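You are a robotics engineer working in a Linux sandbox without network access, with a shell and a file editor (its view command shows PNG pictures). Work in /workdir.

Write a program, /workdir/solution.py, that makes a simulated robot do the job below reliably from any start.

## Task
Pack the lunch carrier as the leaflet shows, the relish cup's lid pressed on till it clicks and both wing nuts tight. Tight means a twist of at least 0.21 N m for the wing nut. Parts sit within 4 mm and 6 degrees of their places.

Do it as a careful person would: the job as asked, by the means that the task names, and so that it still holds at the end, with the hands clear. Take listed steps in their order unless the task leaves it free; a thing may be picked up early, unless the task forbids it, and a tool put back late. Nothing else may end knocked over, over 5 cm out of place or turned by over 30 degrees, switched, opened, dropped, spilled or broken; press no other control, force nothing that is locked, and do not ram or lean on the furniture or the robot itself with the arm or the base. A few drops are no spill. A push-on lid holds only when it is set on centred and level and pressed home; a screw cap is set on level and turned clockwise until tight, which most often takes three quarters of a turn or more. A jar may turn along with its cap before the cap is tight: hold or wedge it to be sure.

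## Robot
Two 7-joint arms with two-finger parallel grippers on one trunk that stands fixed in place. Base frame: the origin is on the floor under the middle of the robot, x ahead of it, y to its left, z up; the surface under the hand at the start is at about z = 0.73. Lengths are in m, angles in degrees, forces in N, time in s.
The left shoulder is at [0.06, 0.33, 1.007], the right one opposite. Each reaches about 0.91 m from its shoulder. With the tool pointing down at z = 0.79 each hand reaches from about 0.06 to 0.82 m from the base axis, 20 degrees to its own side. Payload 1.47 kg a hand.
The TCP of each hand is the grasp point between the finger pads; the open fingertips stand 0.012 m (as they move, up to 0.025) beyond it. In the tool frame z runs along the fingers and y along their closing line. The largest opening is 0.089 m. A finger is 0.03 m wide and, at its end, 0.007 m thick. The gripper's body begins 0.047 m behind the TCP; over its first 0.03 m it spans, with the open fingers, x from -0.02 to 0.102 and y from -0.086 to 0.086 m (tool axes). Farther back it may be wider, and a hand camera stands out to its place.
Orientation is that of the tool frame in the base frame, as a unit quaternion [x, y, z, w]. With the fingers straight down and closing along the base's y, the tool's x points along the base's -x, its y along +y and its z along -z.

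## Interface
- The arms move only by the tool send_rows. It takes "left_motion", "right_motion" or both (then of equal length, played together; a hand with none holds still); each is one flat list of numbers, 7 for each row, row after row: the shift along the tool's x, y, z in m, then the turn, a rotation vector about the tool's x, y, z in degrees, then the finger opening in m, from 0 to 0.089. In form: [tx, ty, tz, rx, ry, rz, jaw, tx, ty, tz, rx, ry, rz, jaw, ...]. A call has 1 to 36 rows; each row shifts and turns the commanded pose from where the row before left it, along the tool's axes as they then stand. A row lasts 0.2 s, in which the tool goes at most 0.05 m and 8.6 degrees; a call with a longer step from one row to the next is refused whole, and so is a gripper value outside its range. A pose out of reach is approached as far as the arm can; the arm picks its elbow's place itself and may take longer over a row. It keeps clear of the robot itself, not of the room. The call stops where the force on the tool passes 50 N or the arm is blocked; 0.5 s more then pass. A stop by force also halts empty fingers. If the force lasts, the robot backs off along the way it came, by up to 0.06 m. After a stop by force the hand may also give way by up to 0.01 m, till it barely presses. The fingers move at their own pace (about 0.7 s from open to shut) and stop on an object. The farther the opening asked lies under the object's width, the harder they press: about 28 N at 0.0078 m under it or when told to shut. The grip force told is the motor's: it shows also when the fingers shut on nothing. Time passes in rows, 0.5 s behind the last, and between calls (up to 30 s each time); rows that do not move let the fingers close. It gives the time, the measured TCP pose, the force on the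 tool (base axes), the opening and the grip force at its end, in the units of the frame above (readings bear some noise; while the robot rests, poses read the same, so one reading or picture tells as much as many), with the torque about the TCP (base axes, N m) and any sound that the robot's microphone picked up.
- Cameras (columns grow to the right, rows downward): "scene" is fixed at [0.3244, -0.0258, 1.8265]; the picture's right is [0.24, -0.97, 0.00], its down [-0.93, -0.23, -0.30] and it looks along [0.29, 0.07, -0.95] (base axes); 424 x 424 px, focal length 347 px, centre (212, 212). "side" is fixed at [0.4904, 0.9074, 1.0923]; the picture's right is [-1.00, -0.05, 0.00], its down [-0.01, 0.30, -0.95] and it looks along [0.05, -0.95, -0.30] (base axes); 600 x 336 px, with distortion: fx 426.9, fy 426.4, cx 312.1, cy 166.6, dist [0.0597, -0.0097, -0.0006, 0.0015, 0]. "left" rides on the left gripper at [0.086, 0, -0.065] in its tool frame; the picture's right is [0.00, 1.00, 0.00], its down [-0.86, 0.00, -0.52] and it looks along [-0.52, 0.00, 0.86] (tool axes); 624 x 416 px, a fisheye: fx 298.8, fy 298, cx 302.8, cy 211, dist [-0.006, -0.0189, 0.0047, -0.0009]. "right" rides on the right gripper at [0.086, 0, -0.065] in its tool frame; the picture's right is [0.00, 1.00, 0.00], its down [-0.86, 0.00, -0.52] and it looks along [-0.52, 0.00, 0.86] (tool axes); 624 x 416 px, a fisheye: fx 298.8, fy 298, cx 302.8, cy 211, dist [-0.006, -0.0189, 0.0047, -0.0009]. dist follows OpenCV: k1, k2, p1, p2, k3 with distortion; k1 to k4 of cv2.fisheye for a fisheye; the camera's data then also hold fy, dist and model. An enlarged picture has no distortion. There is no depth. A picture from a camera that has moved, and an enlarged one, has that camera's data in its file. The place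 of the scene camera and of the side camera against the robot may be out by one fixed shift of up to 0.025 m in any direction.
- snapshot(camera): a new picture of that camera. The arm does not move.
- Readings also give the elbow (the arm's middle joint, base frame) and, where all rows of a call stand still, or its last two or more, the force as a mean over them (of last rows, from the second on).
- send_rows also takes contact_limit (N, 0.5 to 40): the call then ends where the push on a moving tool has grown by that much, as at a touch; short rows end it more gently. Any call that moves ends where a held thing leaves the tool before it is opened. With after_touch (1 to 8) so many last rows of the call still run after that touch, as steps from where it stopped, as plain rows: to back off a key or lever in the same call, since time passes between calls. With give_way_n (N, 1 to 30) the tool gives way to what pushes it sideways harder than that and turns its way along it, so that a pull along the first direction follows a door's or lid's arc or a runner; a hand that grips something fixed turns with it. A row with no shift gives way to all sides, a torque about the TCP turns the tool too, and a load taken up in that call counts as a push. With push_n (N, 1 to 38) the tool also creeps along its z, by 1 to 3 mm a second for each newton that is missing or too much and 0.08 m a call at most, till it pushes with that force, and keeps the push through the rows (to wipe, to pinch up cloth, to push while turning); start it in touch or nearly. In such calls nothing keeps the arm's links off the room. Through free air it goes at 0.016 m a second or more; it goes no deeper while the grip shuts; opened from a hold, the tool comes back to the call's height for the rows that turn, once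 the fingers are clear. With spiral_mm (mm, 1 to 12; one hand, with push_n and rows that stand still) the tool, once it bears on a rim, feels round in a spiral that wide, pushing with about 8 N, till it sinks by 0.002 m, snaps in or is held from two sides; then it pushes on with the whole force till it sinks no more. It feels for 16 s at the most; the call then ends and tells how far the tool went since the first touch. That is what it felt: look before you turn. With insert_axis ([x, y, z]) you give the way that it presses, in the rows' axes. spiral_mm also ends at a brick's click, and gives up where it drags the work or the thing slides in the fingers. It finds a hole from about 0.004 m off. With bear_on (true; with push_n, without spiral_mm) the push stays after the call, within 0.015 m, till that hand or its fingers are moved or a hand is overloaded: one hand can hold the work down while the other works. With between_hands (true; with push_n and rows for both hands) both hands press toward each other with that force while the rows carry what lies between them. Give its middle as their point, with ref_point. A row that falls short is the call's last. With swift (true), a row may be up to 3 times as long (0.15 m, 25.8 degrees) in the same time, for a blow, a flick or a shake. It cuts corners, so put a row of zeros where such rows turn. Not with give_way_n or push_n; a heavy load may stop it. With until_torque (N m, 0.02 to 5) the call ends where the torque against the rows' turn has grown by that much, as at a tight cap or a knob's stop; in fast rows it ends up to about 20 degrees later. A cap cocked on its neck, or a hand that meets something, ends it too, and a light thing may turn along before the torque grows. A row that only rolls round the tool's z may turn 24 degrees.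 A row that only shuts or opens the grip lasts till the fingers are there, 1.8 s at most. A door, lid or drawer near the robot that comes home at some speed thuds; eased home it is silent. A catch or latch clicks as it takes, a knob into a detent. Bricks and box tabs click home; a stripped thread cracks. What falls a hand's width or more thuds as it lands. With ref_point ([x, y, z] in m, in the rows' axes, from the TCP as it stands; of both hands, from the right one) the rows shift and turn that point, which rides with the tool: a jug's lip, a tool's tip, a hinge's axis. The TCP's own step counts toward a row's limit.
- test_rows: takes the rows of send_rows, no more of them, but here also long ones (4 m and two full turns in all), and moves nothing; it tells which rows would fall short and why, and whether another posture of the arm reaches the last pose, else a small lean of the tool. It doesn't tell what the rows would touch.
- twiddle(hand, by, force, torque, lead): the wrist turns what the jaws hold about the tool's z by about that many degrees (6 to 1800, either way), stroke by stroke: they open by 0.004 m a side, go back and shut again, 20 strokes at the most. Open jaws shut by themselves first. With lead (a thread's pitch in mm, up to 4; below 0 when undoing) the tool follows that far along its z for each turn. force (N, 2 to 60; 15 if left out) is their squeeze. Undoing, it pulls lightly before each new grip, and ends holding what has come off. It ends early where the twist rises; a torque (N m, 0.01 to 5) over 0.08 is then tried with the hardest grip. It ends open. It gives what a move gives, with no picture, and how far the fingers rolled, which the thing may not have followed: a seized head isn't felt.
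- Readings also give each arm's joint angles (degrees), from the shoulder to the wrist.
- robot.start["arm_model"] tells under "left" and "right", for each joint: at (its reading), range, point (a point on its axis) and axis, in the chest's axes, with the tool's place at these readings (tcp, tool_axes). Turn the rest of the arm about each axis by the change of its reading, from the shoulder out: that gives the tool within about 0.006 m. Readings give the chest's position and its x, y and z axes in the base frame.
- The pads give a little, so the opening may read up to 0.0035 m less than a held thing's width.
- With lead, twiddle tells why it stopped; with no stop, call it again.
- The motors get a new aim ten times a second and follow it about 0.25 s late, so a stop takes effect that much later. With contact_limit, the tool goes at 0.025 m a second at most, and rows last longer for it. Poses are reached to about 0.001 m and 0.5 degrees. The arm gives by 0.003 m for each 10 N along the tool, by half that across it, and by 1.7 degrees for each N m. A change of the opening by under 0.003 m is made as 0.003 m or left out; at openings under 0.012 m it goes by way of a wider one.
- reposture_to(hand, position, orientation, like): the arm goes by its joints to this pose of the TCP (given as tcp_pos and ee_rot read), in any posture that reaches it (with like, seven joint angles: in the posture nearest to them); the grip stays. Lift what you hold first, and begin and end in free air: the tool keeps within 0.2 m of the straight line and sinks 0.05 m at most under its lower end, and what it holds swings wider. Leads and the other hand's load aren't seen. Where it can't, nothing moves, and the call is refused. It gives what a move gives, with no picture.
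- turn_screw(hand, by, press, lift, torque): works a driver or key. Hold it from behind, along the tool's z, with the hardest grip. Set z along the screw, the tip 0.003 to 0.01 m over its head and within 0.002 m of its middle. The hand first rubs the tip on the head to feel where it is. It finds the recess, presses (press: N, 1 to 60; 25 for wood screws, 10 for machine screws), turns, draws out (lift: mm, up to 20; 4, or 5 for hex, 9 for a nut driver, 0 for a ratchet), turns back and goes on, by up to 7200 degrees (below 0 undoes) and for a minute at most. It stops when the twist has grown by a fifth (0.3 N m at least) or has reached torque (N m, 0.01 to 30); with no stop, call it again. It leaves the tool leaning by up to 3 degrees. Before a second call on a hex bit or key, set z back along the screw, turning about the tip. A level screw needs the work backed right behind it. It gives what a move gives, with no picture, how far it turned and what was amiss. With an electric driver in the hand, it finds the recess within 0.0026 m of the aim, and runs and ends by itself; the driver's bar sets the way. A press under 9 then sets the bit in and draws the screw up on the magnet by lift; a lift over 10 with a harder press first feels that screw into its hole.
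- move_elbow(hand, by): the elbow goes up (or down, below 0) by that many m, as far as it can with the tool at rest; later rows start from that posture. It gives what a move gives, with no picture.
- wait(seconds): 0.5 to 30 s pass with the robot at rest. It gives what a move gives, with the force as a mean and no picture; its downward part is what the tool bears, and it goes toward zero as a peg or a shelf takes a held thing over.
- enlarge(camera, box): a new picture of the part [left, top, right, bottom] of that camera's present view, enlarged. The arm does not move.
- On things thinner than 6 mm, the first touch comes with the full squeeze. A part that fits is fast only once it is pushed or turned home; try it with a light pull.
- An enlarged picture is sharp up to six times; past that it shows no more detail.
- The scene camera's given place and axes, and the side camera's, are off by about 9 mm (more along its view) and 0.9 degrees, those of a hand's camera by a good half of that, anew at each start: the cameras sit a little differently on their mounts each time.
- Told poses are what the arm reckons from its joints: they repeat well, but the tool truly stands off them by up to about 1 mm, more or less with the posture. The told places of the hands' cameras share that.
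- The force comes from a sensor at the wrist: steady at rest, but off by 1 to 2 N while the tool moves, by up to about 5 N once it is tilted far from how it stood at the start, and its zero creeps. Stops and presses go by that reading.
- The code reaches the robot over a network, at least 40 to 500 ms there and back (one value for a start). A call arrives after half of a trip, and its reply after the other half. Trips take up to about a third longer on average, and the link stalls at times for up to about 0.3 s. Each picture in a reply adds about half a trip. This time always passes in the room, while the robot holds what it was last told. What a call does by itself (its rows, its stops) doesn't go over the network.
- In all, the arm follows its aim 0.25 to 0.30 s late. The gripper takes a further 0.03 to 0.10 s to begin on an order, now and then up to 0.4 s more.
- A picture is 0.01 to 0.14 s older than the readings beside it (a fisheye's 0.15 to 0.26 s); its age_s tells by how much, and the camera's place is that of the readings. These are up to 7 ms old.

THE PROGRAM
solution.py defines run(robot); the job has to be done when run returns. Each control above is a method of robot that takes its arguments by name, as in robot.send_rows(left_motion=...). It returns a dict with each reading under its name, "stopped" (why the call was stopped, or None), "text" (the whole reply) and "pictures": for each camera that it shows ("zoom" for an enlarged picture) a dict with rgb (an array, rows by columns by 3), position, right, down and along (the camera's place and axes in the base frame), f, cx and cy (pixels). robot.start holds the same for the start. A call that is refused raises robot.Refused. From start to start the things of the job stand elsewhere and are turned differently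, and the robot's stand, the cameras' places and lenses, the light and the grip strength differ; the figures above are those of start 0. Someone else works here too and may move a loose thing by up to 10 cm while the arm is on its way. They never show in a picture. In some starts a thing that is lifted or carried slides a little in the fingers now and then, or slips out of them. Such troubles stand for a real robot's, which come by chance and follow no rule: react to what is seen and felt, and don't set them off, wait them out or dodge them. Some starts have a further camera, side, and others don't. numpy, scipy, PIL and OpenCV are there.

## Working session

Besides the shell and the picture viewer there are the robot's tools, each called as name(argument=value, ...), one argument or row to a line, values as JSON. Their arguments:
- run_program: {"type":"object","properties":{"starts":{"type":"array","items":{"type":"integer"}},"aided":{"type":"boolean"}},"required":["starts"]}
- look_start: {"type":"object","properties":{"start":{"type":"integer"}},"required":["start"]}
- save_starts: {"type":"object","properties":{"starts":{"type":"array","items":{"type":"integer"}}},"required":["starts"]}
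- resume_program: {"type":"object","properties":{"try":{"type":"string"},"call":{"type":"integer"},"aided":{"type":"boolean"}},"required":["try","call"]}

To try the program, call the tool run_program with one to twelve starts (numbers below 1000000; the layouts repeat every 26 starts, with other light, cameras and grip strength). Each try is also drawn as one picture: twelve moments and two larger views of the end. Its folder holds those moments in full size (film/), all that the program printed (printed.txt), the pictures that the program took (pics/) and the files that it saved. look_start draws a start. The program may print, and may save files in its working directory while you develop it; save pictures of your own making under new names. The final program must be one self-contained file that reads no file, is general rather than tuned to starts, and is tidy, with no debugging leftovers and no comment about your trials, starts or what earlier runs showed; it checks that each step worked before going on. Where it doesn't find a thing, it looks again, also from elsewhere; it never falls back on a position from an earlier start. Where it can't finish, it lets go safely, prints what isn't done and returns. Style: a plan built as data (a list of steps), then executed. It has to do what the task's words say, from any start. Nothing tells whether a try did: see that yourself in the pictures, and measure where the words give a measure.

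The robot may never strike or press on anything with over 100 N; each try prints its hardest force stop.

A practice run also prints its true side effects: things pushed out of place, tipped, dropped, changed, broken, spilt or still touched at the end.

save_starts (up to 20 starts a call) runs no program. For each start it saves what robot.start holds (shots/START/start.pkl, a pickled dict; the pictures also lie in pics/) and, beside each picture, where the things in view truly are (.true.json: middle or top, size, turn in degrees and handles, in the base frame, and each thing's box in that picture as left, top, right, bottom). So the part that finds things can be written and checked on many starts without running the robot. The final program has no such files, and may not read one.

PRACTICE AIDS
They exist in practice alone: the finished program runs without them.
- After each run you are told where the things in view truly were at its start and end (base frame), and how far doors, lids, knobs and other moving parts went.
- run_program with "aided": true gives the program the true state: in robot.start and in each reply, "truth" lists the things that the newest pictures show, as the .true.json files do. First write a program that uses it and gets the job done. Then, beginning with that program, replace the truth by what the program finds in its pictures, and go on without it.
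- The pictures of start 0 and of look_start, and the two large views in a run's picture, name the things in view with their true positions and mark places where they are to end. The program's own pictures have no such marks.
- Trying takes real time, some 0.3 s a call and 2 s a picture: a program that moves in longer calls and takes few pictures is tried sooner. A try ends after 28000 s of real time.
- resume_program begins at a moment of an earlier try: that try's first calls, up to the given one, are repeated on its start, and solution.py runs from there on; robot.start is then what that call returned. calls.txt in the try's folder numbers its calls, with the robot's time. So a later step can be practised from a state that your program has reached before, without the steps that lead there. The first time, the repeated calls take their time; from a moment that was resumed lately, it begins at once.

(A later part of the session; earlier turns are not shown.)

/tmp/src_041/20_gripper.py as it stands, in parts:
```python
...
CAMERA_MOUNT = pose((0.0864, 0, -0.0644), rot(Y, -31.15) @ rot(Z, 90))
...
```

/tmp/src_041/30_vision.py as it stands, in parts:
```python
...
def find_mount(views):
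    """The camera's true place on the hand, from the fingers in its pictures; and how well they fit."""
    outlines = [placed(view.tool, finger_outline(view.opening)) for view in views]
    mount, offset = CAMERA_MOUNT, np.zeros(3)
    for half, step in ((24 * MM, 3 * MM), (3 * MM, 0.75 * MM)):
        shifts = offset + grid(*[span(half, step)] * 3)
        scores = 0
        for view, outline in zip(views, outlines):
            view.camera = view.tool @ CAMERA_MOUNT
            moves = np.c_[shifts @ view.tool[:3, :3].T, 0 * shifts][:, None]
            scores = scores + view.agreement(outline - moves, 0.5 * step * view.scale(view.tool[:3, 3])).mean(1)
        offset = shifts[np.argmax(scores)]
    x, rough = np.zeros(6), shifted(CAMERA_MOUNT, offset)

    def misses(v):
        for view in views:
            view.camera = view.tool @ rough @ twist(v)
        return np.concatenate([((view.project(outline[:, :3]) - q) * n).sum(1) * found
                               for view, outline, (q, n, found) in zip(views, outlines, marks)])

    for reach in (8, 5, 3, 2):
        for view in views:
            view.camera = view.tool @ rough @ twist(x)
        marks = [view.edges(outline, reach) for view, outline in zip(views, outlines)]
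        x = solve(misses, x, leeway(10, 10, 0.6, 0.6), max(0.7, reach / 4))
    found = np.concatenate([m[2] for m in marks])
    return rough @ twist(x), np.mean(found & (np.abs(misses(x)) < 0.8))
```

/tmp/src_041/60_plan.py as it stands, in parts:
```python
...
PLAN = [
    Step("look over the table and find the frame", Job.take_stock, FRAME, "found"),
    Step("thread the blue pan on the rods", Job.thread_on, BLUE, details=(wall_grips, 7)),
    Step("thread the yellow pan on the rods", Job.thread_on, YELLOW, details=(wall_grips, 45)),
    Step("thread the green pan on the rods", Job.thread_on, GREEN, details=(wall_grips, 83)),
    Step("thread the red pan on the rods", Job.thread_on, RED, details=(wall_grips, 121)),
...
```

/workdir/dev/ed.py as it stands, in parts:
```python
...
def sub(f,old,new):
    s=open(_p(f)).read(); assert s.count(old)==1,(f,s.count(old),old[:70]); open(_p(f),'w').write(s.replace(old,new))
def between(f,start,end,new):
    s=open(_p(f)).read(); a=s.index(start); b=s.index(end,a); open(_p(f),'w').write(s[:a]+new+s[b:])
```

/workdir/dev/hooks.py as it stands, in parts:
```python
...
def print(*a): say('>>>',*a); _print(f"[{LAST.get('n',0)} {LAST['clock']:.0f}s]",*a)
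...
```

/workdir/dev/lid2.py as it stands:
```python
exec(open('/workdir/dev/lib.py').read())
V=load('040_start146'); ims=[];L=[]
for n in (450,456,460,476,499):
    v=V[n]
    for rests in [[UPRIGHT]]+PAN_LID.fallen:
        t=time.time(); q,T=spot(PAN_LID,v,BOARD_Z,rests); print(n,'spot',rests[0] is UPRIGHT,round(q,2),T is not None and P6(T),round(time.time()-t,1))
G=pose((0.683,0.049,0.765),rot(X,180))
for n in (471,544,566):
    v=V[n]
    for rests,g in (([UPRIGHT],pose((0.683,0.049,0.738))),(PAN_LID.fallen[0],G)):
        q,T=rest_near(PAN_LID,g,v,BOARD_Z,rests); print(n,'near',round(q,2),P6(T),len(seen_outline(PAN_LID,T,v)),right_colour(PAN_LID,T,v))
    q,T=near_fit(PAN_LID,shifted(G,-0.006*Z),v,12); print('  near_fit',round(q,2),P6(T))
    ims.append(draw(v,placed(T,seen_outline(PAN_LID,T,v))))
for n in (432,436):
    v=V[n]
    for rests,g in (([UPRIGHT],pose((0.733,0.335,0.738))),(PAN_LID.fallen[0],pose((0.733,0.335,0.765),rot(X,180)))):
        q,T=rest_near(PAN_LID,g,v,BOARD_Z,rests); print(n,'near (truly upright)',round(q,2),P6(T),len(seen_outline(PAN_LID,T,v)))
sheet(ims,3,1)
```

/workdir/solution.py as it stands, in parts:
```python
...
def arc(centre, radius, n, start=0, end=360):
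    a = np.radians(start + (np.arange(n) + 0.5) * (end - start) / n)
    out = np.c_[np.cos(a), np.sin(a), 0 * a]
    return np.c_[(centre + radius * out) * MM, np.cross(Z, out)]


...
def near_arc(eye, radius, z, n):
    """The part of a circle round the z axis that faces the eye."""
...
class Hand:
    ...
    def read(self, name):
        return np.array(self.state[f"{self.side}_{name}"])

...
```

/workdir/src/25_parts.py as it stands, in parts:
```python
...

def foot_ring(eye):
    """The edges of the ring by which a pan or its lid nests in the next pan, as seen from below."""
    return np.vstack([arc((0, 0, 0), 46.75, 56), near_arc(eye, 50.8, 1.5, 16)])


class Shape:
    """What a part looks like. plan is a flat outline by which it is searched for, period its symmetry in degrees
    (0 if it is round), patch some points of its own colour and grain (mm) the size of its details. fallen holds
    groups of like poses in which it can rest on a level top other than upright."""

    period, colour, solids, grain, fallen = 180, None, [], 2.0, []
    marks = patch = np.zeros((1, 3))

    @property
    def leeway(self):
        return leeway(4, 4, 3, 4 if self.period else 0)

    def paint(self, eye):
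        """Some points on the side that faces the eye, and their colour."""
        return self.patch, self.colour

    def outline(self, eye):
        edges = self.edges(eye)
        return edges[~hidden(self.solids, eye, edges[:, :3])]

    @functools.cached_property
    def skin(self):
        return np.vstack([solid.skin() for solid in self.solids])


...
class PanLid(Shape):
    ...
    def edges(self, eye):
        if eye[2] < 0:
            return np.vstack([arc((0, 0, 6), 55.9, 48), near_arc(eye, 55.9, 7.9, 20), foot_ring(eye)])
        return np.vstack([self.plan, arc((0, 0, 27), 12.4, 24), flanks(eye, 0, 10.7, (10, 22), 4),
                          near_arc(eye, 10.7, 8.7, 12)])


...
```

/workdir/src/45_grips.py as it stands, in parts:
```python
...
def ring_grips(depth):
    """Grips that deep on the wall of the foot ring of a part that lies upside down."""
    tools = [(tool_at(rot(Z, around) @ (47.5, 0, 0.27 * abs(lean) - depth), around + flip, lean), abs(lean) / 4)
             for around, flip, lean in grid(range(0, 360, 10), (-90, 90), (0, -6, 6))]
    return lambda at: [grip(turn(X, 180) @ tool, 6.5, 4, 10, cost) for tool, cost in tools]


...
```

View /tmp/m.png

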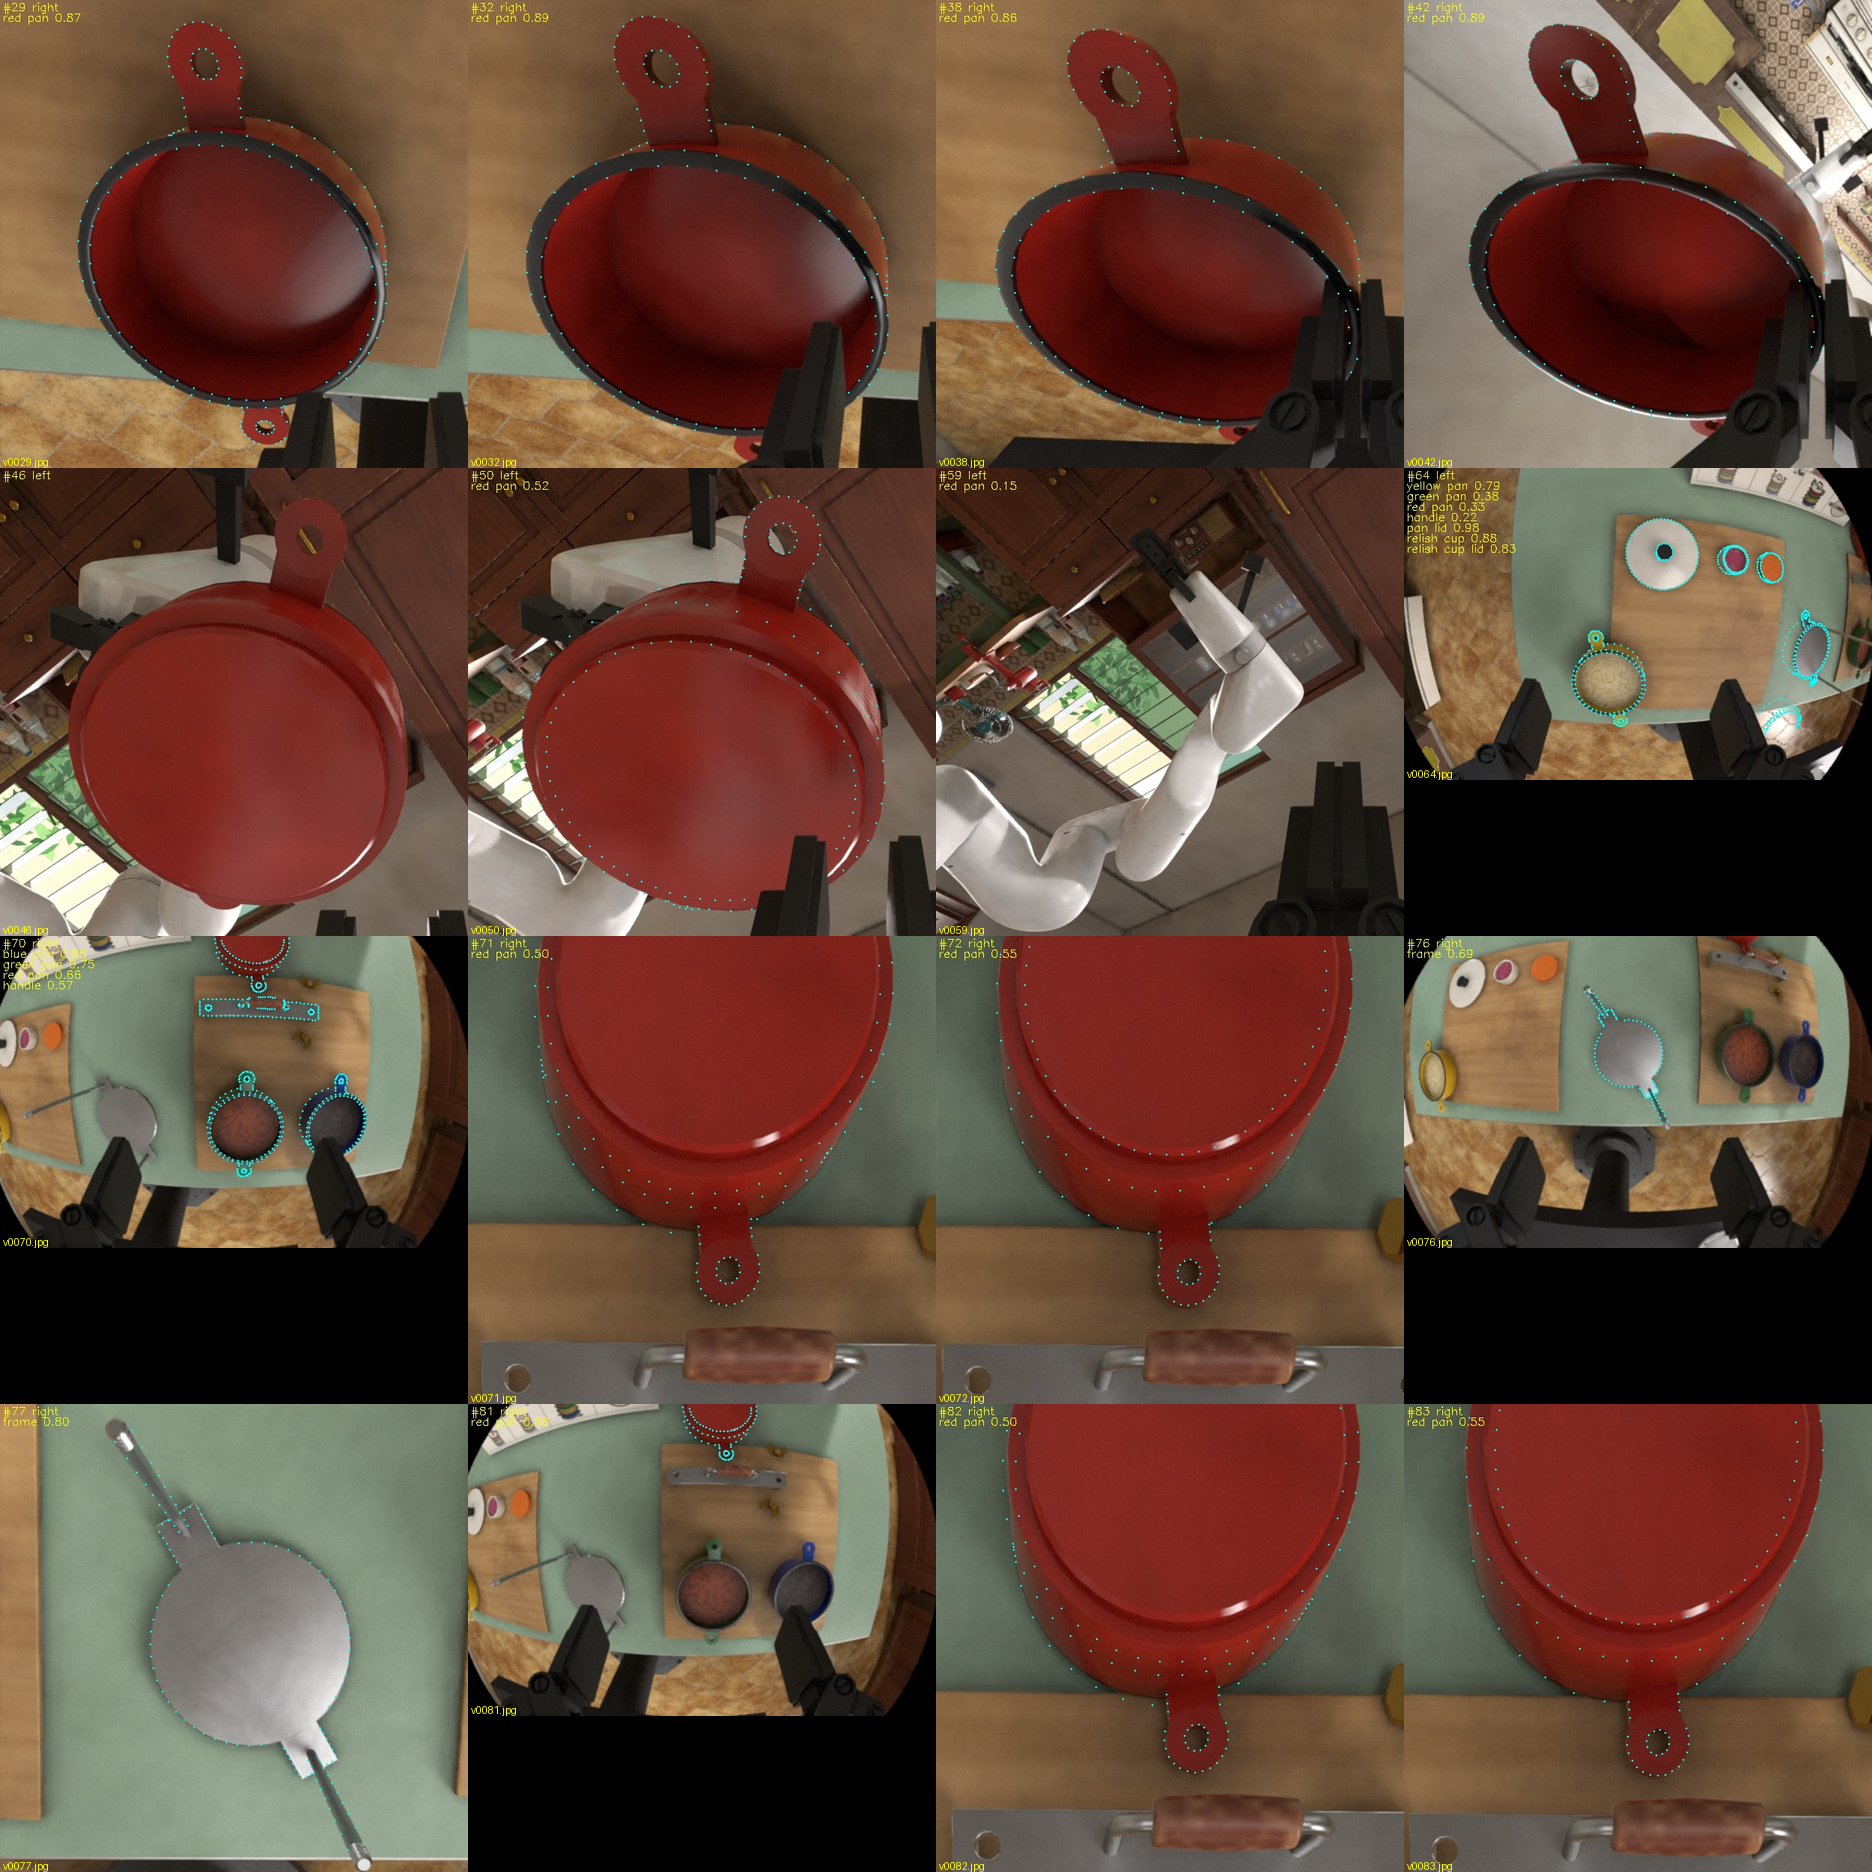

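```bash
cd /workdir; cp /tmp/src_041/*.py src/; python - <<'E'
exec(open('/workdir/dev/ed.py').read())
between('25_parts.py','def foot_ring(eye):','class Shape:','')
sub('25_parts.py','''            return np.vstack([arc((0, 0, 6), 55.9, 48), near_arc(eye, 55.9, 7.9, 20), foot_ring(eye)])
''','''            return np.vstack([arc((0, 0, 6), 55.9, 48), near_arc(eye, 55.9, 7.9, 20), arc((0, 0, 0), 46.75, 56),
                              near_arc(eye, 50.8, 1.5, 16)])
''')
sub('45_grips.py','the foot ring of a part that lies upside down','the foot ring of a pan lid that lies upside down')
E
python dev/lid2.py | tail -13; ./build.sh; awk 'length>120' solution.py; python - <<'E'
import ast,re
s=open('/workdir/solution.py').read(); t=ast.parse(s)
names=[]
for n in ast.walk(t):
    if isinstance(n,(ast.FunctionDef,ast.ClassDef)): names.append(n.name)
    if isinstance(n,ast.Name) and isinstance(n.ctx,ast.Store): names.append(n.id)
    if isinstance(n,ast.Attribute) and isinstance(n.ctx,ast.Store): names.append(n.attr)
    if isinstance(n,ast.alias): names.append(n.asname or n.name)
print([x for x in set(names) if len(re.findall(r'\b'+re.escape(x)+r'\b',s))<2])
for f in ast.walk(t):
    if isinstance(f,ast.FunctionDef):
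        st={n.id for n in ast.walk(f) if isinstance(n,ast.Name) and isinstance(n.ctx,ast.Store)}|{a.arg for a in f.args.args}
        ld={n.id for n in ast.walk(f) if isinstance(n,ast.Name) and isinstance(n.ctx,ast.Load)}
        if st-ld-{'_','self'}: print(f.name,st-ld-{'_','self'})
E
head -12 solution.py; cp -r src /tmp/src_043; ./build.sh dev/hooks.py dev/x9.py
```

```text
471 near 0.57 [681.59  51.39 742.26] y-0.00 t0.2 104 True
471 near 0.85 [681.57  51.11 756.37] y-3.00 t179.7 140 True
  near_fit 0.86 [681.56  51.11 756.39] y-0.00 t179.6
544 near 0.52 [681.19  51.36 742.1 ] y-0.00 t0.5 98 True
544 near 0.79 [681.18  51.01 756.25] y-6.00 t179.7 119 True
  near_fit 0.79 [681.18  50.99 756.24] y0.00 t179.7
566 near 0.57 [681.31  51.49 742.13] y-0.00 t0.3 104 True
566 near 0.86 [681.28  51.2  756.25] y-3.00 t179.7 140 True
  near_fit 0.87 [681.29  51.21 756.27] y0.00 t179.6
432 near (truly upright) 0.97 [732.71 335.74 737.22] y0.00 t0.3 100
432 near (truly upright) 0.38 [732.57 336.27 755.54] y0.08 t175.6 140
436 near (truly upright) 0.96 [732.7  335.36 737.38] y0.00 t0.3 95
436 near (truly upright) 0.48 [732.74 335.22 751.29] y-6.00 t179.6 124
2051 solution.py
['run']
find_mount {'mount'}
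wall_grips {'at'}
wood_grips {'at'}
ring_grips {'at'}
face_grips {'at'}
paint {'eye'}
import contextlib
import functools
import itertools
import re
from dataclasses import dataclass, replace

import cv2
import numpy as np
from scipy.spatial.transform import Rotation

MM = 0.001
X, Y, Z = np.eye(3)
2179 solution.py
```

```bash
cd /workdir; python - <<'E'
exec(open('/workdir/dev/ed.py').read())
sub('30_vision.py','    mount, offset = CAMERA_MOUNT, np.zeros(3)\n','    offset = np.zeros(3)\n')
sub('10_geometry.py','import contextlib\n','''"""Packs the lunch carrier: four pans, the closed relish cup, the pan lid, the handle and two tight wing nuts.

Parts are found by fitting their outlines to the hand cameras' pictures. PLAN, at the end, lists the steps. Each
checks its own result; after a slip or any other trouble the table is looked over again and the step is repeated.
"""
import contextlib
''')
E
cp src/* /tmp/src_043/; ./build.sh dev/hooks.py dev/x9.py
```

```text
2184 solution.py
```

run_program(
  starts=[153,157,158,159,160,161,162,163,164,165,166,167],
)

```text
start 153: the program ran to its end; ended at 2428 s after 1350 calls; force stops 0; side effects: none; picture: runs/043_start153/film.png
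truly, at the start (base frame, m): carrier frame middle [0.553, 0.109, 0.83], turned 12.0 degrees; blue lunch pan middle [0.56, -0.29, 0.759], turned 0.0 degrees; yellow lunch pan middle [0.55, 0.505, 0.759], turned -138.0 degrees; green lunch pan middle [0.522, -0.113, 0.759], turned 23.0 degrees; red lunch pan middle [0.506, 0.31, 0.759], turned -174.0 degrees; relish cup middle [0.735, 0.32, 0.75], turned -90.0 degrees; lunch pan lid middle [0.733, 0.435, 0.751], turned -90.0 degrees; carrier handle middle [0.735, -0.16, 0.778], turned -90.0 degrees; relish cup lid middle [0.735, 0.238, 0.744], turned -90.0 degrees; wing nut middle [0.773, -0.23, 0.745], turned 62.0 degrees; wing nut middle [0.656, -0.205, 0.745], turned 37.0 degrees; parts board middle [0.63, 0.355, 0.734], turned -90.0 degrees; parts board middle [0.63, -0.215, 0.734], turned -90.0 degrees
truly, at the end (base frame, m): carrier frame middle [0.553, 0.11, 0.83], turned 9.0 degrees; blue lunch pan middle [0.553, 0.11, 0.758], turned 10.0 degrees; yellow lunch pan middle [0.554, 0.109, 0.796], turned -171.0 degrees; green lunch pan middle [0.552, 0.11, 0.834], turned 9.0 degrees; red lunch pan middle [0.554, 0.109, 0.872], turned -171.0 degrees; relish cup middle [0.556, 0.109, 0.871], turned -54.0 degrees; lunch pan lid middle [0.554, 0.108, 0.901], turned -133.0 degrees; carrier handle middle [0.552, 0.109, 0.925], turned -171.0 degrees; relish cup lid middle [0.556, 0.109, 0.88], turned -55.0 degrees; wing nut middle [0.626, 0.122, 0.929], turned 169.0 degrees; wing nut middle [0.48, 0.098, 0.929], turned 42.0 degrees; parts board middle [0.63, 0.356, 0.734], turned -90.0 degrees
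truly, parts that move: second towel arm turns from 0 (shut) to 122 (open) degrees: 77 at the start, 77 to 77 on the way, 77 at the end
[354 597s] Could not thread the handle on the rods: the handle is no longer where it was.
[706 1264s] Could not set the second wing nut on the other rod: the right arm was stopped: stopped in row 21 (right hand): the held thing left the tool; the commanded pose is now the measured one.
[751 1341s] Could not set the second wing nut on the other rod: the right hand gets no hold of the second wing nut.
[843 1510s] Could not set the second wing nut on the other rod: the right arm was stopped: stopped in row 5 (right hand): the held thing left the tool; the commanded pose is now the measured one.
[896 1606s] Could not set the second wing nut on the other rod: the left hand gets no hold of the second wing nut.
[1350 2428s] The carrier is packed and both wing nuts are tight.

start 157: the program ran to its end; ended at 2383 s after 1244 calls; force stops 0; side effects: none; picture: runs/043_start157/film.png
truly, at the start (base frame, m): carrier frame middle [0.572, 0.125, 0.83], turned -107.0 degrees; blue lunch pan middle [0.518, -0.248, 0.759], turned 20.0 degrees; yellow lunch pan middle [0.529, 0.549, 0.759], turned 152.0 degrees; green lunch pan middle [0.568, -0.062, 0.759], turned -174.0 degrees; red lunch pan middle [0.507, 0.347, 0.759], turned -35.0 degrees; relish cup middle [0.741, 0.366, 0.75], turned -91.0 degrees; lunch pan lid middle [0.741, 0.481, 0.751], turned -91.0 degrees; carrier handle middle [0.735, -0.11, 0.778], turned -90.0 degrees; relish cup lid middle [0.739, 0.284, 0.744], turned -91.0 degrees; wing nut middle [0.754, -0.254, 0.745], turned -122.0 degrees; wing nut middle [0.784, -0.19, 0.745], turned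 141.0 degrees; parts board middle [0.63, -0.165, 0.734], turned -90.0 degrees; parts board middle [0.636, 0.403, 0.734], turned -91.0 degrees
truly, at the end (base frame, m): 
truly, parts that move: second towel arm turns from 0 (shut) to 122 (open) degrees: 77 at the start, 77 to 77 on the way, 77 at the end
[51 114s] Could not thread the blue pan on the rods: the left arm was stopped: stopped in row 4 (left hand): the held thing left the tool; the commanded pose is now the measured one.
[473 917s] Could not set the first wing nut on a rod: the right arm was stopped: stopped in row 10 (right hand): the held thing left the tool; the commanded pose is now the measured one.
[787 1497s] Could not set the second wing nut on the other rod: the second wing nut is no longer where it was.
[848 1614s] Could not set the second wing nut on the other rod: the second wing nut is no longer where it was.
[909 1734s] Could not set the second wing nut on the other rod: the second wing nut is no longer where it was.
[974 1858s] Could not set the second wing nut on the other rod: the second wing nut is no longer where it was.
[1036 1978s] Could not set the second wing nut on the other rod: the second wing nut is no longer where it was.
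[1097 2098s] Could not set the second wing nut on the other rod: the second wing nut is no longer where it was.
[1161 2220s] Could not set the second wing nut on the other rod: the second wing nut is no longer where it was.
[1223 2340s] Could not set the second wing nut on the other rod: the second wing nut is no longer where it was.
[1244 2383s] Not done: set the second wing nut on the other rod; spin the second wing nut down; tighten the first wing nut; tighten the second wing nut.

start 158: the program ran to its end; ended at 1735 s after 979 calls; force stops 0; side effects: none; picture: runs/043_start158/film.png
truly, at the start (base frame, m): carrier frame middle [0.542, 0.107, 0.83], turned -96.0 degrees; blue lunch pan middle [0.541, -0.226, 0.759], turned 178.0 degrees; yellow lunch pan middle [0.508, 0.547, 0.759], turned 91.0 degrees; green lunch pan middle [0.543, -0.098, 0.759], turned 1.0 degrees; red lunch pan middle [0.546, 0.336, 0.759], turned -4.0 degrees; relish cup middle [0.724, 0.363, 0.75], turned -94.0 degrees; lunch pan lid middle [0.731, 0.478, 0.751], turned -94.0 degrees; carrier handle middle [0.735, -0.11, 0.778], turned -90.0 degrees; relish cup lid middle [0.718, 0.281, 0.744], turned -94.0 degrees; wing nut middle [0.666, -0.238, 0.745], turned 60.0 degrees; wing nut middle [0.675, -0.167, 0.745], turned -130.0 degrees; parts board middle [0.622, 0.406, 0.734], turned -94.0 degrees; parts board middle [0.63, -0.165, 0.734], turned -90.0 degrees
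truly, at the end (base frame, m): carrier frame middle [0.542, 0.108, 0.83], turned -94.0 degrees; blue lunch pan middle [0.543, 0.109, 0.758], turned 86.0 degrees; yellow lunch pan middle [0.543, 0.109, 0.796], turned 86.0 degrees; green lunch pan middle [0.542, 0.107, 0.834], turned 86.0 degrees; red lunch pan middle [0.542, 0.107, 0.872], turned -94.0 degrees; relish cup middle [0.541, 0.107, 0.872], turned 147.0 degrees; lunch pan lid middle [0.541, 0.106, 0.901], turned -174.0 degrees; carrier handle middle [0.543, 0.107, 0.925], turned -94.0 degrees; relish cup lid middle [0.541, 0.107, 0.881], turned -94.0 degrees; wing nut middle [0.548, 0.182, 0.931], turned -66.0 degrees; wing nut middle [0.537, 0.034, 0.929], turned 88.0 degrees; parts board middle [0.622, 0.406, 0.734], turned -94.0 degrees
truly, parts that move: second towel arm turns from 0 (shut) to 122 (open) degrees: 77 at the start, 77 to 77 on the way, 77 at the end
[145 277s] Could not thread the green pan on the rods: the left hand gets no hold of the green pan.
[979 1735s] The carrier is packed and both wing nuts are tight.

start 159: the program ran to its end; ended at 1989 s after 1071 calls; force stops 0; side effects: none; picture: runs/043_start159/film.png
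truly, at the start (base frame, m): carrier frame middle [0.535, -0.014, 0.83], turned 108.0 degrees; blue lunch pan middle [0.532, -0.399, 0.759], turned -4.0 degrees; yellow lunch pan middle [0.522, 0.399, 0.759], turned -103.0 degrees; green lunch pan middle [0.537, -0.221, 0.759], turned -155.0 degrees; red lunch pan middle [0.545, 0.192, 0.759], turned -166.0 degrees; relish cup middle [0.735, 0.22, 0.75], turned -90.0 degrees; lunch pan lid middle [0.733, 0.335, 0.751], turned -90.0 degrees; carrier handle middle [0.735, -0.26, 0.778], turned -90.0 degrees; relish cup lid middle [0.735, 0.138, 0.744], turned -90.0 degrees; wing nut middle [0.654, -0.376, 0.745], turned -7.0 degrees; wing nut middle [0.787, -0.296, 0.745], turned -172.0 degrees; parts board middle [0.63, -0.315, 0.734], turned -90.0 degrees; parts board middle [0.63, 0.255, 0.734], turned -90.0 degrees
truly, at the end (base frame, m): carrier frame middle [0.536, -0.008, 0.83], turned 105.0 degrees; blue lunch pan middle [0.537, -0.008, 0.757], turned 106.0 degrees; yellow lunch pan middle [0.538, -0.009, 0.795], turned -75.0 degrees; green lunch pan middle [0.537, -0.008, 0.833], turned 105.0 degrees; red lunch pan middle [0.537, -0.008, 0.871], turned -74.0 degrees; relish cup middle [0.536, -0.007, 0.871], turned -53.0 degrees; lunch pan lid middle [0.535, -0.008, 0.9], turned 108.0 degrees; carrier handle middle [0.536, -0.008, 0.925], turned -75.0 degrees; relish cup lid middle [0.536, -0.007, 0.88], turned -88.0 degrees; wing nut middle [0.556, -0.08, 0.929], turned 153.0 degrees; wing nut middle [0.517, 0.063, 0.929], turned -7.0 degrees; parts board middle [0.63, -0.315, 0.734], turned -90.0 degrees; parts board middle [0.63, 0.255, 0.734], turned -90.0 degrees
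truly, parts that move: brown carton back bottom flap turns from 90 (shut) to 0 (open) degrees: 0 at the start, 0 to 0 on the way, 0 at the end; brown carton left bottom flap turns from 90 (shut) to 0 (open) degrees: 0 at the start, 0 to 0 on the way, 0 at the end; second towel arm turns from 0 (shut) to 122 (open) degrees: 77 at the start, 77 to 77 on the way, 77 at the end
[275 522s] Could not set the lid on the relish cup: the relish cup lid is no longer where it was.
[1071 1989s] The carrier is packed and both wing nuts are tight.

start 160: the program ran to its end; ended at 1944 s after 1116 calls; force stops 0; side effects: none; picture: runs/043_start160/film.png
truly, at the start (base frame, m): carrier frame middle [0.55, -0.076, 0.83], turned -105.0 degrees; blue lunch pan middle [0.537, -0.465, 0.759], turned 61.0 degrees; yellow lunch pan middle [0.562, 0.319, 0.759], turned 111.0 degrees; green lunch pan middle [0.56, -0.29, 0.759], turned 0.0 degrees; red lunch pan middle [0.559, 0.136, 0.759], turned -1.0 degrees; relish cup middle [0.735, 0.173, 0.75], turned -91.0 degrees; lunch pan lid middle [0.735, 0.288, 0.751], turned -91.0 degrees; carrier handle middle [0.735, -0.31, 0.778], turned -90.0 degrees; relish cup lid middle [0.733, 0.091, 0.744], turned -91.0 degrees; wing nut middle [0.691, -0.415, 0.745], turned -40.0 degrees; wing nut middle [0.784, -0.398, 0.745], turned 95.0 degrees; parts board middle [0.63, 0.209, 0.734], turned -91.0 degrees; parts board middle [0.63, -0.365, 0.734], turned -90.0 degrees
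truly, at the end (base frame, m): carrier frame middle [0.55, -0.073, 0.83], turned -107.0 degrees; blue lunch pan middle [0.551, -0.073, 0.757], turned 74.0 degrees; yellow lunch pan middle [0.55, -0.073, 0.795], turned -106.0 degrees; green lunch pan middle [0.55, -0.073, 0.833], turned 73.0 degrees; red lunch pan middle [0.551, -0.074, 0.871], turned 74.0 degrees; relish cup middle [0.551, -0.074, 0.871], turned 6.0 degrees; lunch pan lid middle [0.549, -0.072, 0.9], turned -13.0 degrees; carrier handle middle [0.551, -0.072, 0.925], turned -107.0 degrees; relish cup lid middle [0.551, -0.074, 0.88], turned -95.0 degrees; wing nut middle [0.571, -0.002, 0.929], turned 29.0 degrees; wing nut middle [0.529, -0.144, 0.929], turned 129.0 degrees; parts board middle [0.63, -0.365, 0.734], turned -90.0 degrees
truly, parts that move: second towel arm turns from 0 (shut) to 122 (open) degrees: 77 at the start, 77 to 77 on the way, 77 at the end; lowest towel arm turns from 0 (shut) to 122 (open) degrees: 42 at the start, 42 to 42 on the way, 42 at the end
[1116 1944s] The carrier is packed and both wing nuts are tight.

start 161: the program ran to its end; ended at 2415 s after 1369 calls; force stops 0; side effects: none; picture: runs/043_start161/film.png
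truly, at the start (base frame, m): carrier frame middle [0.59, -0.08, 0.83], turned -90.0 degrees; blue lunch pan middle [0.56, -0.44, 0.759], turned 0.0 degrees; yellow lunch pan middle [0.505, 0.332, 0.759], turned -56.0 degrees; green lunch pan middle [0.53, -0.273, 0.759], turned -152.0 degrees; red lunch pan middle [0.545, 0.13, 0.759], turned -3.0 degrees; relish cup middle [0.722, 0.161, 0.75], turned -93.0 degrees; lunch pan lid middle [0.727, 0.276, 0.751], turned -93.0 degrees; carrier handle middle [0.735, -0.31, 0.778], turned -90.0 degrees; relish cup lid middle [0.718, 0.079, 0.744], turned -93.0 degrees; wing nut middle [0.792, -0.401, 0.745], turned 42.0 degrees; wing nut middle [0.684, -0.463, 0.745], turned -96.0 degrees; parts board middle [0.63, -0.365, 0.734], turned -90.0 degrees; parts board middle [0.619, 0.202, 0.734], turned -93.0 degrees
truly, at the end (base frame, m): carrier frame middle [0.59, -0.075, 0.83], turned -92.0 degrees; blue lunch pan middle [0.591, -0.074, 0.757], turned 88.0 degrees; yellow lunch pan middle [0.592, -0.075, 0.795], turned 88.0 degrees; green lunch pan middle [0.591, -0.076, 0.833], turned 88.0 degrees; red lunch pan middle [0.59, -0.075, 0.871], turned -93.0 degrees; relish cup middle [0.589, -0.077, 0.871], turned -74.0 degrees; lunch pan lid middle [0.588, -0.074, 0.9], turned 6.0 degrees; carrier handle middle [0.59, -0.075, 0.925], turned -93.0 degrees; relish cup lid middle [0.589, -0.077, 0.88], turned -95.0 degrees; wing nut middle [0.588, -0.149, 0.929], turned 105.0 degrees; wing nut middle [0.593, -0.001, 0.929], turned 25.0 degrees; parts board middle [0.63, -0.365, 0.734], turned -90.0 degrees
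truly, parts that move: brown carton back bottom flap turns from 90 (shut) to 0 (open) degrees: 0 at the start, 0 to 0 on the way, 0 at the end; second towel arm turns from 0 (shut) to 122 (open) degrees: 77 at the start, 77 to 77 on the way, 77 at the end; third towel arm turns from 0 (shut) to 122 (open) degrees: 117 at the start, 117 to 117 on the way, 117 at the end; lowest towel arm turns from 0 (shut) to 122 (open) degrees: 42 at the start, 42 to 42 on the way, 42 at the end
[168 314s] Could not thread the green pan on the rods: the green pan does not go over the rods.
[226 417s] Could not thread the red pan on the rods: the right arm was stopped: stopped in row 10 (right hand): the held thing left the tool; the commanded pose is now the measured one.
[267 497s] Could not thread the red pan on the rods: the right hand gets no hold of the red pan.
[332 610s] Could not thread the red pan on the rods: the red pan does not go over the rods.
[472 842s] Could not set the pan lid on the red pan: the pan lid is no longer where it was.
[566 996s] Could not set the pan lid on the red pan: the pan lid does not go down to its seat.
[619 1108s] Could not set the pan lid on the red pan: the red pan is no longer where it was.
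[631 1123s] Could not set the pan lid on the red pan: the red pan is no longer where it was.
[1369 2415s] The carrier is packed and both wing nuts are tight.

start 162: the program ran to its end; ended at 1933 s after 1079 calls; force stops 0; side effects: none; picture: runs/043_start162/film.png
truly, at the start (base frame, m): carrier frame middle [0.59, 0.013, 0.83], turned -83.0 degrees; blue lunch pan middle [0.588, -0.349, 0.759], turned 91.0 degrees; yellow lunch pan middle [0.51, 0.429, 0.759], turned 137.0 degrees; green lunch pan middle [0.53, -0.188, 0.759], turned 178.0 degrees; red lunch pan middle [0.56, 0.23, 0.759], turned 0.0 degrees; relish cup middle [0.77, 0.29, 0.75], turned -90.0 degrees; lunch pan lid middle [0.733, 0.385, 0.751], turned -90.0 degrees; carrier handle middle [0.735, -0.21, 0.778], turned -90.0 degrees; relish cup lid middle [0.735, 0.188, 0.744], turned -90.0 degrees; wing nut middle [0.649, -0.225, 0.745], turned -40.0 degrees; wing nut middle [0.76, -0.365, 0.747], turned -90.0 degrees; parts board middle [0.63, -0.265, 0.734], turned -90.0 degrees; parts board middle [0.63, 0.305, 0.734], turned -90.0 degrees
truly, at the end (base frame, m): carrier frame middle [0.59, 0.013, 0.83], turned -83.0 degrees; blue lunch pan middle [0.59, 0.014, 0.757], turned -83.0 degrees; yellow lunch pan middle [0.59, 0.013, 0.795], turned -83.0 degrees; green lunch pan middle [0.591, 0.014, 0.833], turned -83.0 degrees; red lunch pan middle [0.591, 0.013, 0.871], turned -82.0 degrees; relish cup middle [0.591, 0.012, 0.871], turned 52.0 degrees; lunch pan lid middle [0.589, 0.011, 0.9], turned 110.0 degrees; carrier handle middle [0.591, 0.013, 0.925], turned -82.0 degrees; relish cup lid middle [0.591, 0.012, 0.88], turned -49.0 degrees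; wing nut middle [0.6, -0.06, 0.929], turned 129.0 degrees; wing nut middle [0.581, 0.086, 0.929], turned -16.0 degrees; parts board middle [0.63, 0.305, 0.734], turned -90.0 degrees; parts board middle [0.63, -0.265, 0.734], turned -90.0 degrees
truly, parts that move: second towel arm turns from 0 (shut) to 122 (open) degrees: 77 at the start, 77 to 77 on the way, 77 at the end
[1079 1932s] The carrier is packed and both wing nuts are tight.

start 163: the program ran to its end; ended at 1983 s after 1076 calls; force stops 0; side effects: none; picture: runs/043_start163/film.png
truly, at the start (base frame, m): carrier frame middle [0.555, -0.083, 0.83], turned 29.0 degrees; blue lunch pan middle [0.56, -0.44, 0.759], turned 0.0 degrees; yellow lunch pan middle [0.53, 0.352, 0.759], turned 13.0 degrees; green lunch pan middle [0.56, -0.29, 0.759], turned 0.0 degrees; red lunch pan middle [0.507, 0.136, 0.759], turned 5.0 degrees; relish cup middle [0.724, 0.154, 0.75], turned -93.0 degrees; lunch pan lid middle [0.728, 0.269, 0.751], turned -93.0 degrees; carrier handle middle [0.735, -0.31, 0.778], turned -90.0 degrees; relish cup lid middle [0.72, 0.072, 0.744], turned -93.0 degrees; wing nut middle [0.791, -0.397, 0.745], turned 76.0 degrees; wing nut middle [0.693, -0.382, 0.745], turned -127.0 degrees; parts board middle [0.621, 0.194, 0.734], turned -93.0 degrees; parts board middle [0.63, -0.365, 0.734], turned -90.0 degrees
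truly, at the end (base frame, m): carrier frame middle [0.558, -0.082, 0.83], turned 23.0 degrees; blue lunch pan middle [0.559, -0.082, 0.757], turned 23.0 degrees; yellow lunch pan middle [0.559, -0.083, 0.795], turned 23.0 degrees; green lunch pan middle [0.559, -0.082, 0.833], turned 22.0 degrees; red lunch pan middle [0.558, -0.082, 0.871], turned 22.0 degrees; relish cup middle [0.559, -0.083, 0.871], turned -80.0 degrees; lunch pan lid middle [0.558, -0.083, 0.9], turned -60.0 degrees; carrier handle middle [0.558, -0.082, 0.925], turned -157.0 degrees; relish cup lid middle [0.559, -0.083, 0.88], turned -60.0 degrees; wing nut middle [0.489, -0.11, 0.929], turned 74.0 degrees; wing nut middle [0.626, -0.053, 0.929], turned 16.0 degrees; parts board middle [0.63, -0.365, 0.734], turned -90.0 degrees
truly, parts that move: second towel arm turns from 0 (shut) to 122 (open) degrees: 77 at the start, 77 to 77 on the way, 77 at the end; lowest towel arm turns from 0 (shut) to 122 (open) degrees: 42 at the start, 42 to 42 on the way, 42 at the end
[1076 1983s] The carrier is packed and both wing nuts are tight.

start 164: the program ran to its end; ended at 1626 s after 1024 calls; force stops 0; side effects: none; picture: runs/043_start164/film.png
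truly, at the start (base frame, m): carrier frame middle [0.578, -0.047, 0.83], turned -98.0 degrees; blue lunch pan middle [0.525, -0.383, 0.759], turned 2.0 degrees; yellow lunch pan middle [0.533, 0.351, 0.759], turned 83.0 degrees; green lunch pan middle [0.56, -0.24, 0.759], turned 0.0 degrees; red lunch pan middle [0.56, 0.18, 0.759], turned 0.0 degrees; relish cup middle [0.735, 0.22, 0.75], turned -90.0 degrees; lunch pan lid middle [0.733, 0.335, 0.751], turned -90.0 degrees; carrier handle middle [0.735, -0.26, 0.778], turned -90.0 degrees; relish cup lid middle [0.735, 0.138, 0.744], turned -90.0 degrees; wing nut middle [0.747, -0.399, 0.745], turned -7.0 degrees; wing nut middle [0.691, -0.325, 0.745], turned 65.0 degrees; parts board middle [0.63, 0.255, 0.734], turned -90.0 degrees; parts board middle [0.63, -0.315, 0.734], turned -90.0 degrees
truly, at the end (base frame, m): carrier frame middle [0.579, -0.049, 0.83], turned -100.0 degrees; blue lunch pan middle [0.58, -0.048, 0.757], turned 80.0 degrees; yellow lunch pan middle [0.579, -0.05, 0.795], turned -100.0 degrees; green lunch pan middle [0.58, -0.049, 0.833], turned 80.0 degrees; red lunch pan middle [0.579, -0.049, 0.871], turned 80.0 degrees; relish cup middle [0.578, -0.048, 0.871], turned -74.0 degrees; lunch pan lid middle [0.577, -0.048, 0.9], turned 107.0 degrees; carrier handle middle [0.58, -0.048, 0.925], turned -100.0 degrees; relish cup lid middle [0.578, -0.048, 0.88], turned -94.0 degrees; wing nut middle [0.566, -0.122, 0.929], turned 124.0 degrees; wing nut middle [0.592, 0.024, 0.929], turned 10.0 degrees; parts board middle [0.631, -0.315, 0.734], turned -90.0 degrees; parts board middle [0.63, 0.255, 0.734], turned -90.0 degrees
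truly, parts that move: second towel arm turns from 0 (shut) to 122 (open) degrees: 77 at the start, 77 to 77 on the way, 77 at the end
[1024 1626s] The carrier is packed and both wing nuts are tight.

start 165: the program ran to its end; ended at 1850 s after 1136 calls; force stops 0; side effects: none; picture: runs/043_start165/film.png
truly, at the start (base frame, m): carrier frame middle [0.58, 0.009, 0.83], turned -75.0 degrees; blue lunch pan middle [0.484, -0.355, 0.759], turned 85.0 degrees; yellow lunch pan middle [0.507, 0.44, 0.759], turned -46.0 degrees; green lunch pan middle [0.56, -0.19, 0.759], turned 0.0 degrees; red lunch pan middle [0.547, 0.233, 0.759], turned -2.0 degrees; relish cup middle [0.724, 0.265, 0.75], turned -92.0 degrees; lunch pan lid middle [0.727, 0.38, 0.751], turned -92.0 degrees; carrier handle middle [0.735, -0.21, 0.778], turned -90.0 degrees; relish cup lid middle [0.721, 0.184, 0.744], turned -92.0 degrees; wing nut middle [0.791, -0.345, 0.745], turned -167.0 degrees; wing nut middle [0.678, -0.309, 0.745], turned -7.0 degrees; parts board middle [0.621, 0.305, 0.734], turned -92.0 degrees; parts board middle [0.63, -0.265, 0.734], turned -90.0 degrees
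truly, at the end (base frame, m): carrier frame middle [0.58, 0.011, 0.83], turned -78.0 degrees; blue lunch pan middle [0.581, 0.011, 0.757], turned -78.0 degrees; yellow lunch pan middle [0.579, 0.01, 0.795], turned 102.0 degrees; green lunch pan middle [0.58, 0.01, 0.833], turned -79.0 degrees; red lunch pan middle [0.58, 0.011, 0.871], turned -78.0 degrees; relish cup middle [0.582, 0.012, 0.871], turned -76.0 degrees; lunch pan lid middle [0.58, 0.011, 0.9], turned 145.0 degrees; carrier handle middle [0.581, 0.011, 0.925], turned -78.0 degrees; relish cup lid middle [0.582, 0.012, 0.88], turned -137.0 degrees; wing nut middle [0.595, -0.061, 0.929], turned 126.0 degrees; wing nut middle [0.565, 0.083, 0.929], turned 25.0 degrees; parts board middle [0.621, 0.305, 0.734], turned -92.0 degrees; parts board middle [0.63, -0.265, 0.734], turned -90.0 degrees
truly, parts that move: brown carton back bottom flap turns from 90 (shut) to 0 (open) degrees: 0 at the start, 0 to 0 on the way, 0 at the end; brown carton back wall turns from 90 (shut) to 0 (open) degrees: 178 at the start, 178 to 178 on the way, 178 at the end; brown carton right bottom flap turns from 90 (shut) to 0 (open) degrees: -0 at the start, -0 to -0 on the way, -0 at the end; second towel arm turns from 0 (shut) to 122 (open) degrees: 77 at the start, 77 to 77 on the way, 77 at the end; third towel arm turns from 0 (shut) to 122 (open) degrees: 117 at the start, 117 to 117 on the way, 117 at the end
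[212 354s] Could not thread the red pan on the rods: the left arm was stopped: stopped in row 8 (left hand): the held thing left the tool; the commanded pose is now the measured one.
[334 546s] Could not set the lid on the relish cup: the left arm was stopped: stopped in row 13 (left hand): the held thing left the tool; the commanded pose is now the measured one.
[1136 1850s] The carrier is packed and both wing nuts are tight.

start 166: the program ran to its end; ended at 1675 s after 971 calls; force stops 0; side effects: none; picture: runs/043_start166/film.png
truly, at the start (base frame, m): carrier frame middle [0.591, -0.098, 0.83], turned -90.0 degrees; blue lunch pan middle [0.574, -0.463, 0.759], turned 40.0 degrees; yellow lunch pan middle [0.521, 0.348, 0.759], turned 14.0 degrees; green lunch pan middle [0.56, -0.29, 0.759], turned 0.0 degrees; red lunch pan middle [0.569, 0.13, 0.759], turned -1.0 degrees; relish cup middle [0.744, 0.168, 0.75], turned -91.0 degrees; lunch pan lid middle [0.744, 0.283, 0.751], turned -91.0 degrees; carrier handle middle [0.735, -0.31, 0.778], turned -90.0 degrees; relish cup lid middle [0.743, 0.086, 0.744], turned -91.0 degrees; wing nut middle [0.705, -0.465, 0.747], turned -90.0 degrees; wing nut middle [0.764, -0.429, 0.745], turned 7.0 degrees; parts board middle [0.64, 0.204, 0.734], turned -91.0 degrees; parts board middle [0.63, -0.365, 0.734], turned -90.0 degrees
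truly, at the end (base frame, m): carrier frame middle [0.59, -0.097, 0.83], turned -91.0 degrees; blue lunch pan middle [0.59, -0.097, 0.757], turned 89.0 degrees; yellow lunch pan middle [0.59, -0.097, 0.795], turned -91.0 degrees; green lunch pan middle [0.59, -0.097, 0.833], turned 89.0 degrees; red lunch pan middle [0.591, -0.098, 0.871], turned 89.0 degrees; relish cup middle [0.592, -0.099, 0.871], turned -72.0 degrees; lunch pan lid middle [0.592, -0.099, 0.9], turned -51.0 degrees; carrier handle middle [0.591, -0.098, 0.925], turned -91.0 degrees; relish cup lid middle [0.592, -0.099, 0.88], turned -51.0 degrees; wing nut middle [0.591, -0.023, 0.929], turned -29.0 degrees; wing nut middle [0.588, -0.171, 0.929], turned 140.0 degrees; parts board middle [0.63, -0.365, 0.734], turned -90.0 degrees
truly, parts that move: brown carton back wall turns from 90 (shut) to 0 (open) degrees: 178 at the start, 178 to 178 on the way, 178 at the end; brown carton back bottom flap turns from 90 (shut) to 0 (open) degrees: 0 at the start, 0 to 0 on the way, 0 at the end; brown carton right wall turns from 90 (shut) to 0 (open) degrees: 2 at the start, 2 to 2 on the way, 2 at the end; second towel arm turns from 0 (shut) to 122 (open) degrees: 77 at the start, 77 to 77 on the way, 77 at the end; third towel arm turns from 0 (shut) to 122 (open) degrees: 117 at the start, 117 to 117 on the way, 117 at the end
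[971 1674s] The carrier is packed and both wing nuts are tight.

start 167: the program ran to its end; ended at 3194 s after 1866 calls; force stops 0; side effects: none; picture: runs/043_start167/film.png
truly, at the start (base frame, m): carrier frame middle [0.548, -0.026, 0.83], turned 175.0 degrees; blue lunch pan middle [0.536, -0.409, 0.759], turned -71.0 degrees; yellow lunch pan middle [0.56, 0.33, 0.759], turned 0.0 degrees; green lunch pan middle [0.56, -0.24, 0.759], turned 0.0 degrees; red lunch pan middle [0.56, 0.18, 0.759], turned 0.0 degrees; relish cup middle [0.784, 0.236, 0.75], turned 169.0 degrees; lunch pan lid middle [0.733, 0.335, 0.751], turned -90.0 degrees; carrier handle middle [0.744, -0.416, 0.774], turned -91.0 degrees; relish cup lid middle [0.735, 0.138, 0.744], turned -90.0 degrees; wing nut middle [0.705, -0.415, 0.747], turned -90.0 degrees; wing nut middle [0.656, -0.401, 0.745], turned 0.0 degrees; parts board middle [0.63, 0.255, 0.734], turned -90.0 degrees
truly, at the end (base frame, m): carrier frame middle [0.548, -0.023, 0.83], turned 173.0 degrees; blue lunch pan middle [0.549, -0.023, 0.758], turned -6.0 degrees; yellow lunch pan middle [0.549, -0.024, 0.796], turned -7.0 degrees; green lunch pan middle [0.546, -0.023, 0.834], turned -7.0 degrees; red lunch pan middle [0.548, -0.023, 0.872], turned -6.0 degrees; relish cup middle [0.548, -0.024, 0.872], turned -33.0 degrees; lunch pan lid middle [0.547, -0.023, 0.901], turned -130.0 degrees; carrier handle middle [0.547, -0.022, 0.927], turned -6.0 degrees; relish cup lid middle [0.548, -0.024, 0.881], turned -31.0 degrees; wing nut middle [0.474, -0.015, 0.932], turned 74.0 degrees; wing nut middle [0.621, -0.032, 0.931], turned -180.0 degrees; parts board middle [0.629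, -0.315, 0.734], turned -90.0 degrees; parts board middle [0.63, 0.255, 0.734], turned -90.0 degrees
truly, parts that move: brown carton front bottom flap turns from 90 (shut) to 0 (open) degrees: 0 at the start, 0 to 0 on the way, 0 at the end; second towel arm turns from 0 (shut) to 122 (open) degrees: 77 at the start, 77 to 77 on the way, 77 at the end
[312 532s] Could not set the lid on the relish cup: the relish cup lid does not sit as it should.
[444 774s] Could not set the pan lid on the red pan: the pan lid does not go down to its seat.
[504 870s] Could not set the pan lid on the red pan: the pan lid does not go down to its seat.
[653 1142s] Could not thread the handle on the rods: the handle does not go over the rods.
[728 1274s] Could not set the first wing nut on a rod: a rod is not where it was.
[738 1295s] Could not set the first wing nut on a rod: a rod is not where it was.
[904 1584s] Could not spin the first wing nut down: the first wing nut does not come down on the handle.
[1004 1767s] Could not set the second wing nut on the other rod: a rod is not where it was.
[1449 2537s] Could not tighten the first wing nut: the first wing nut turns on without getting tight.
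[1528 2673s] Could not tighten the first wing nut: the first wing nut is no longer where it was.
[1567 2730s] Could not look over the table and find the frame: the carrier is nowhere to be seen.
[1610 2797s] Could not look over the table and find the frame: the carrier is nowhere to be seen.
[1652 2863s] Could not look over the table and find the frame: the carrier is nowhere to be seen.
[1695 2930s] Could not look over the table and find the frame: the carrier is nowhere to be seen.
[1738 2995s] Could not look over the table and find the frame: the carrier is nowhere to be seen.
[1780 3058s] Could not look over the table and find the frame: the carrier is nowhere to be seen.
[1822 3121s] Could not look over the table and find the frame: the carrier is nowhere to be seen.
[1864 3184s] Could not look over the table and find the frame: the carrier is nowhere to be seen.
[1866 3194s] Not done: tighten the first wing nut; tighten the second wing nut.
```

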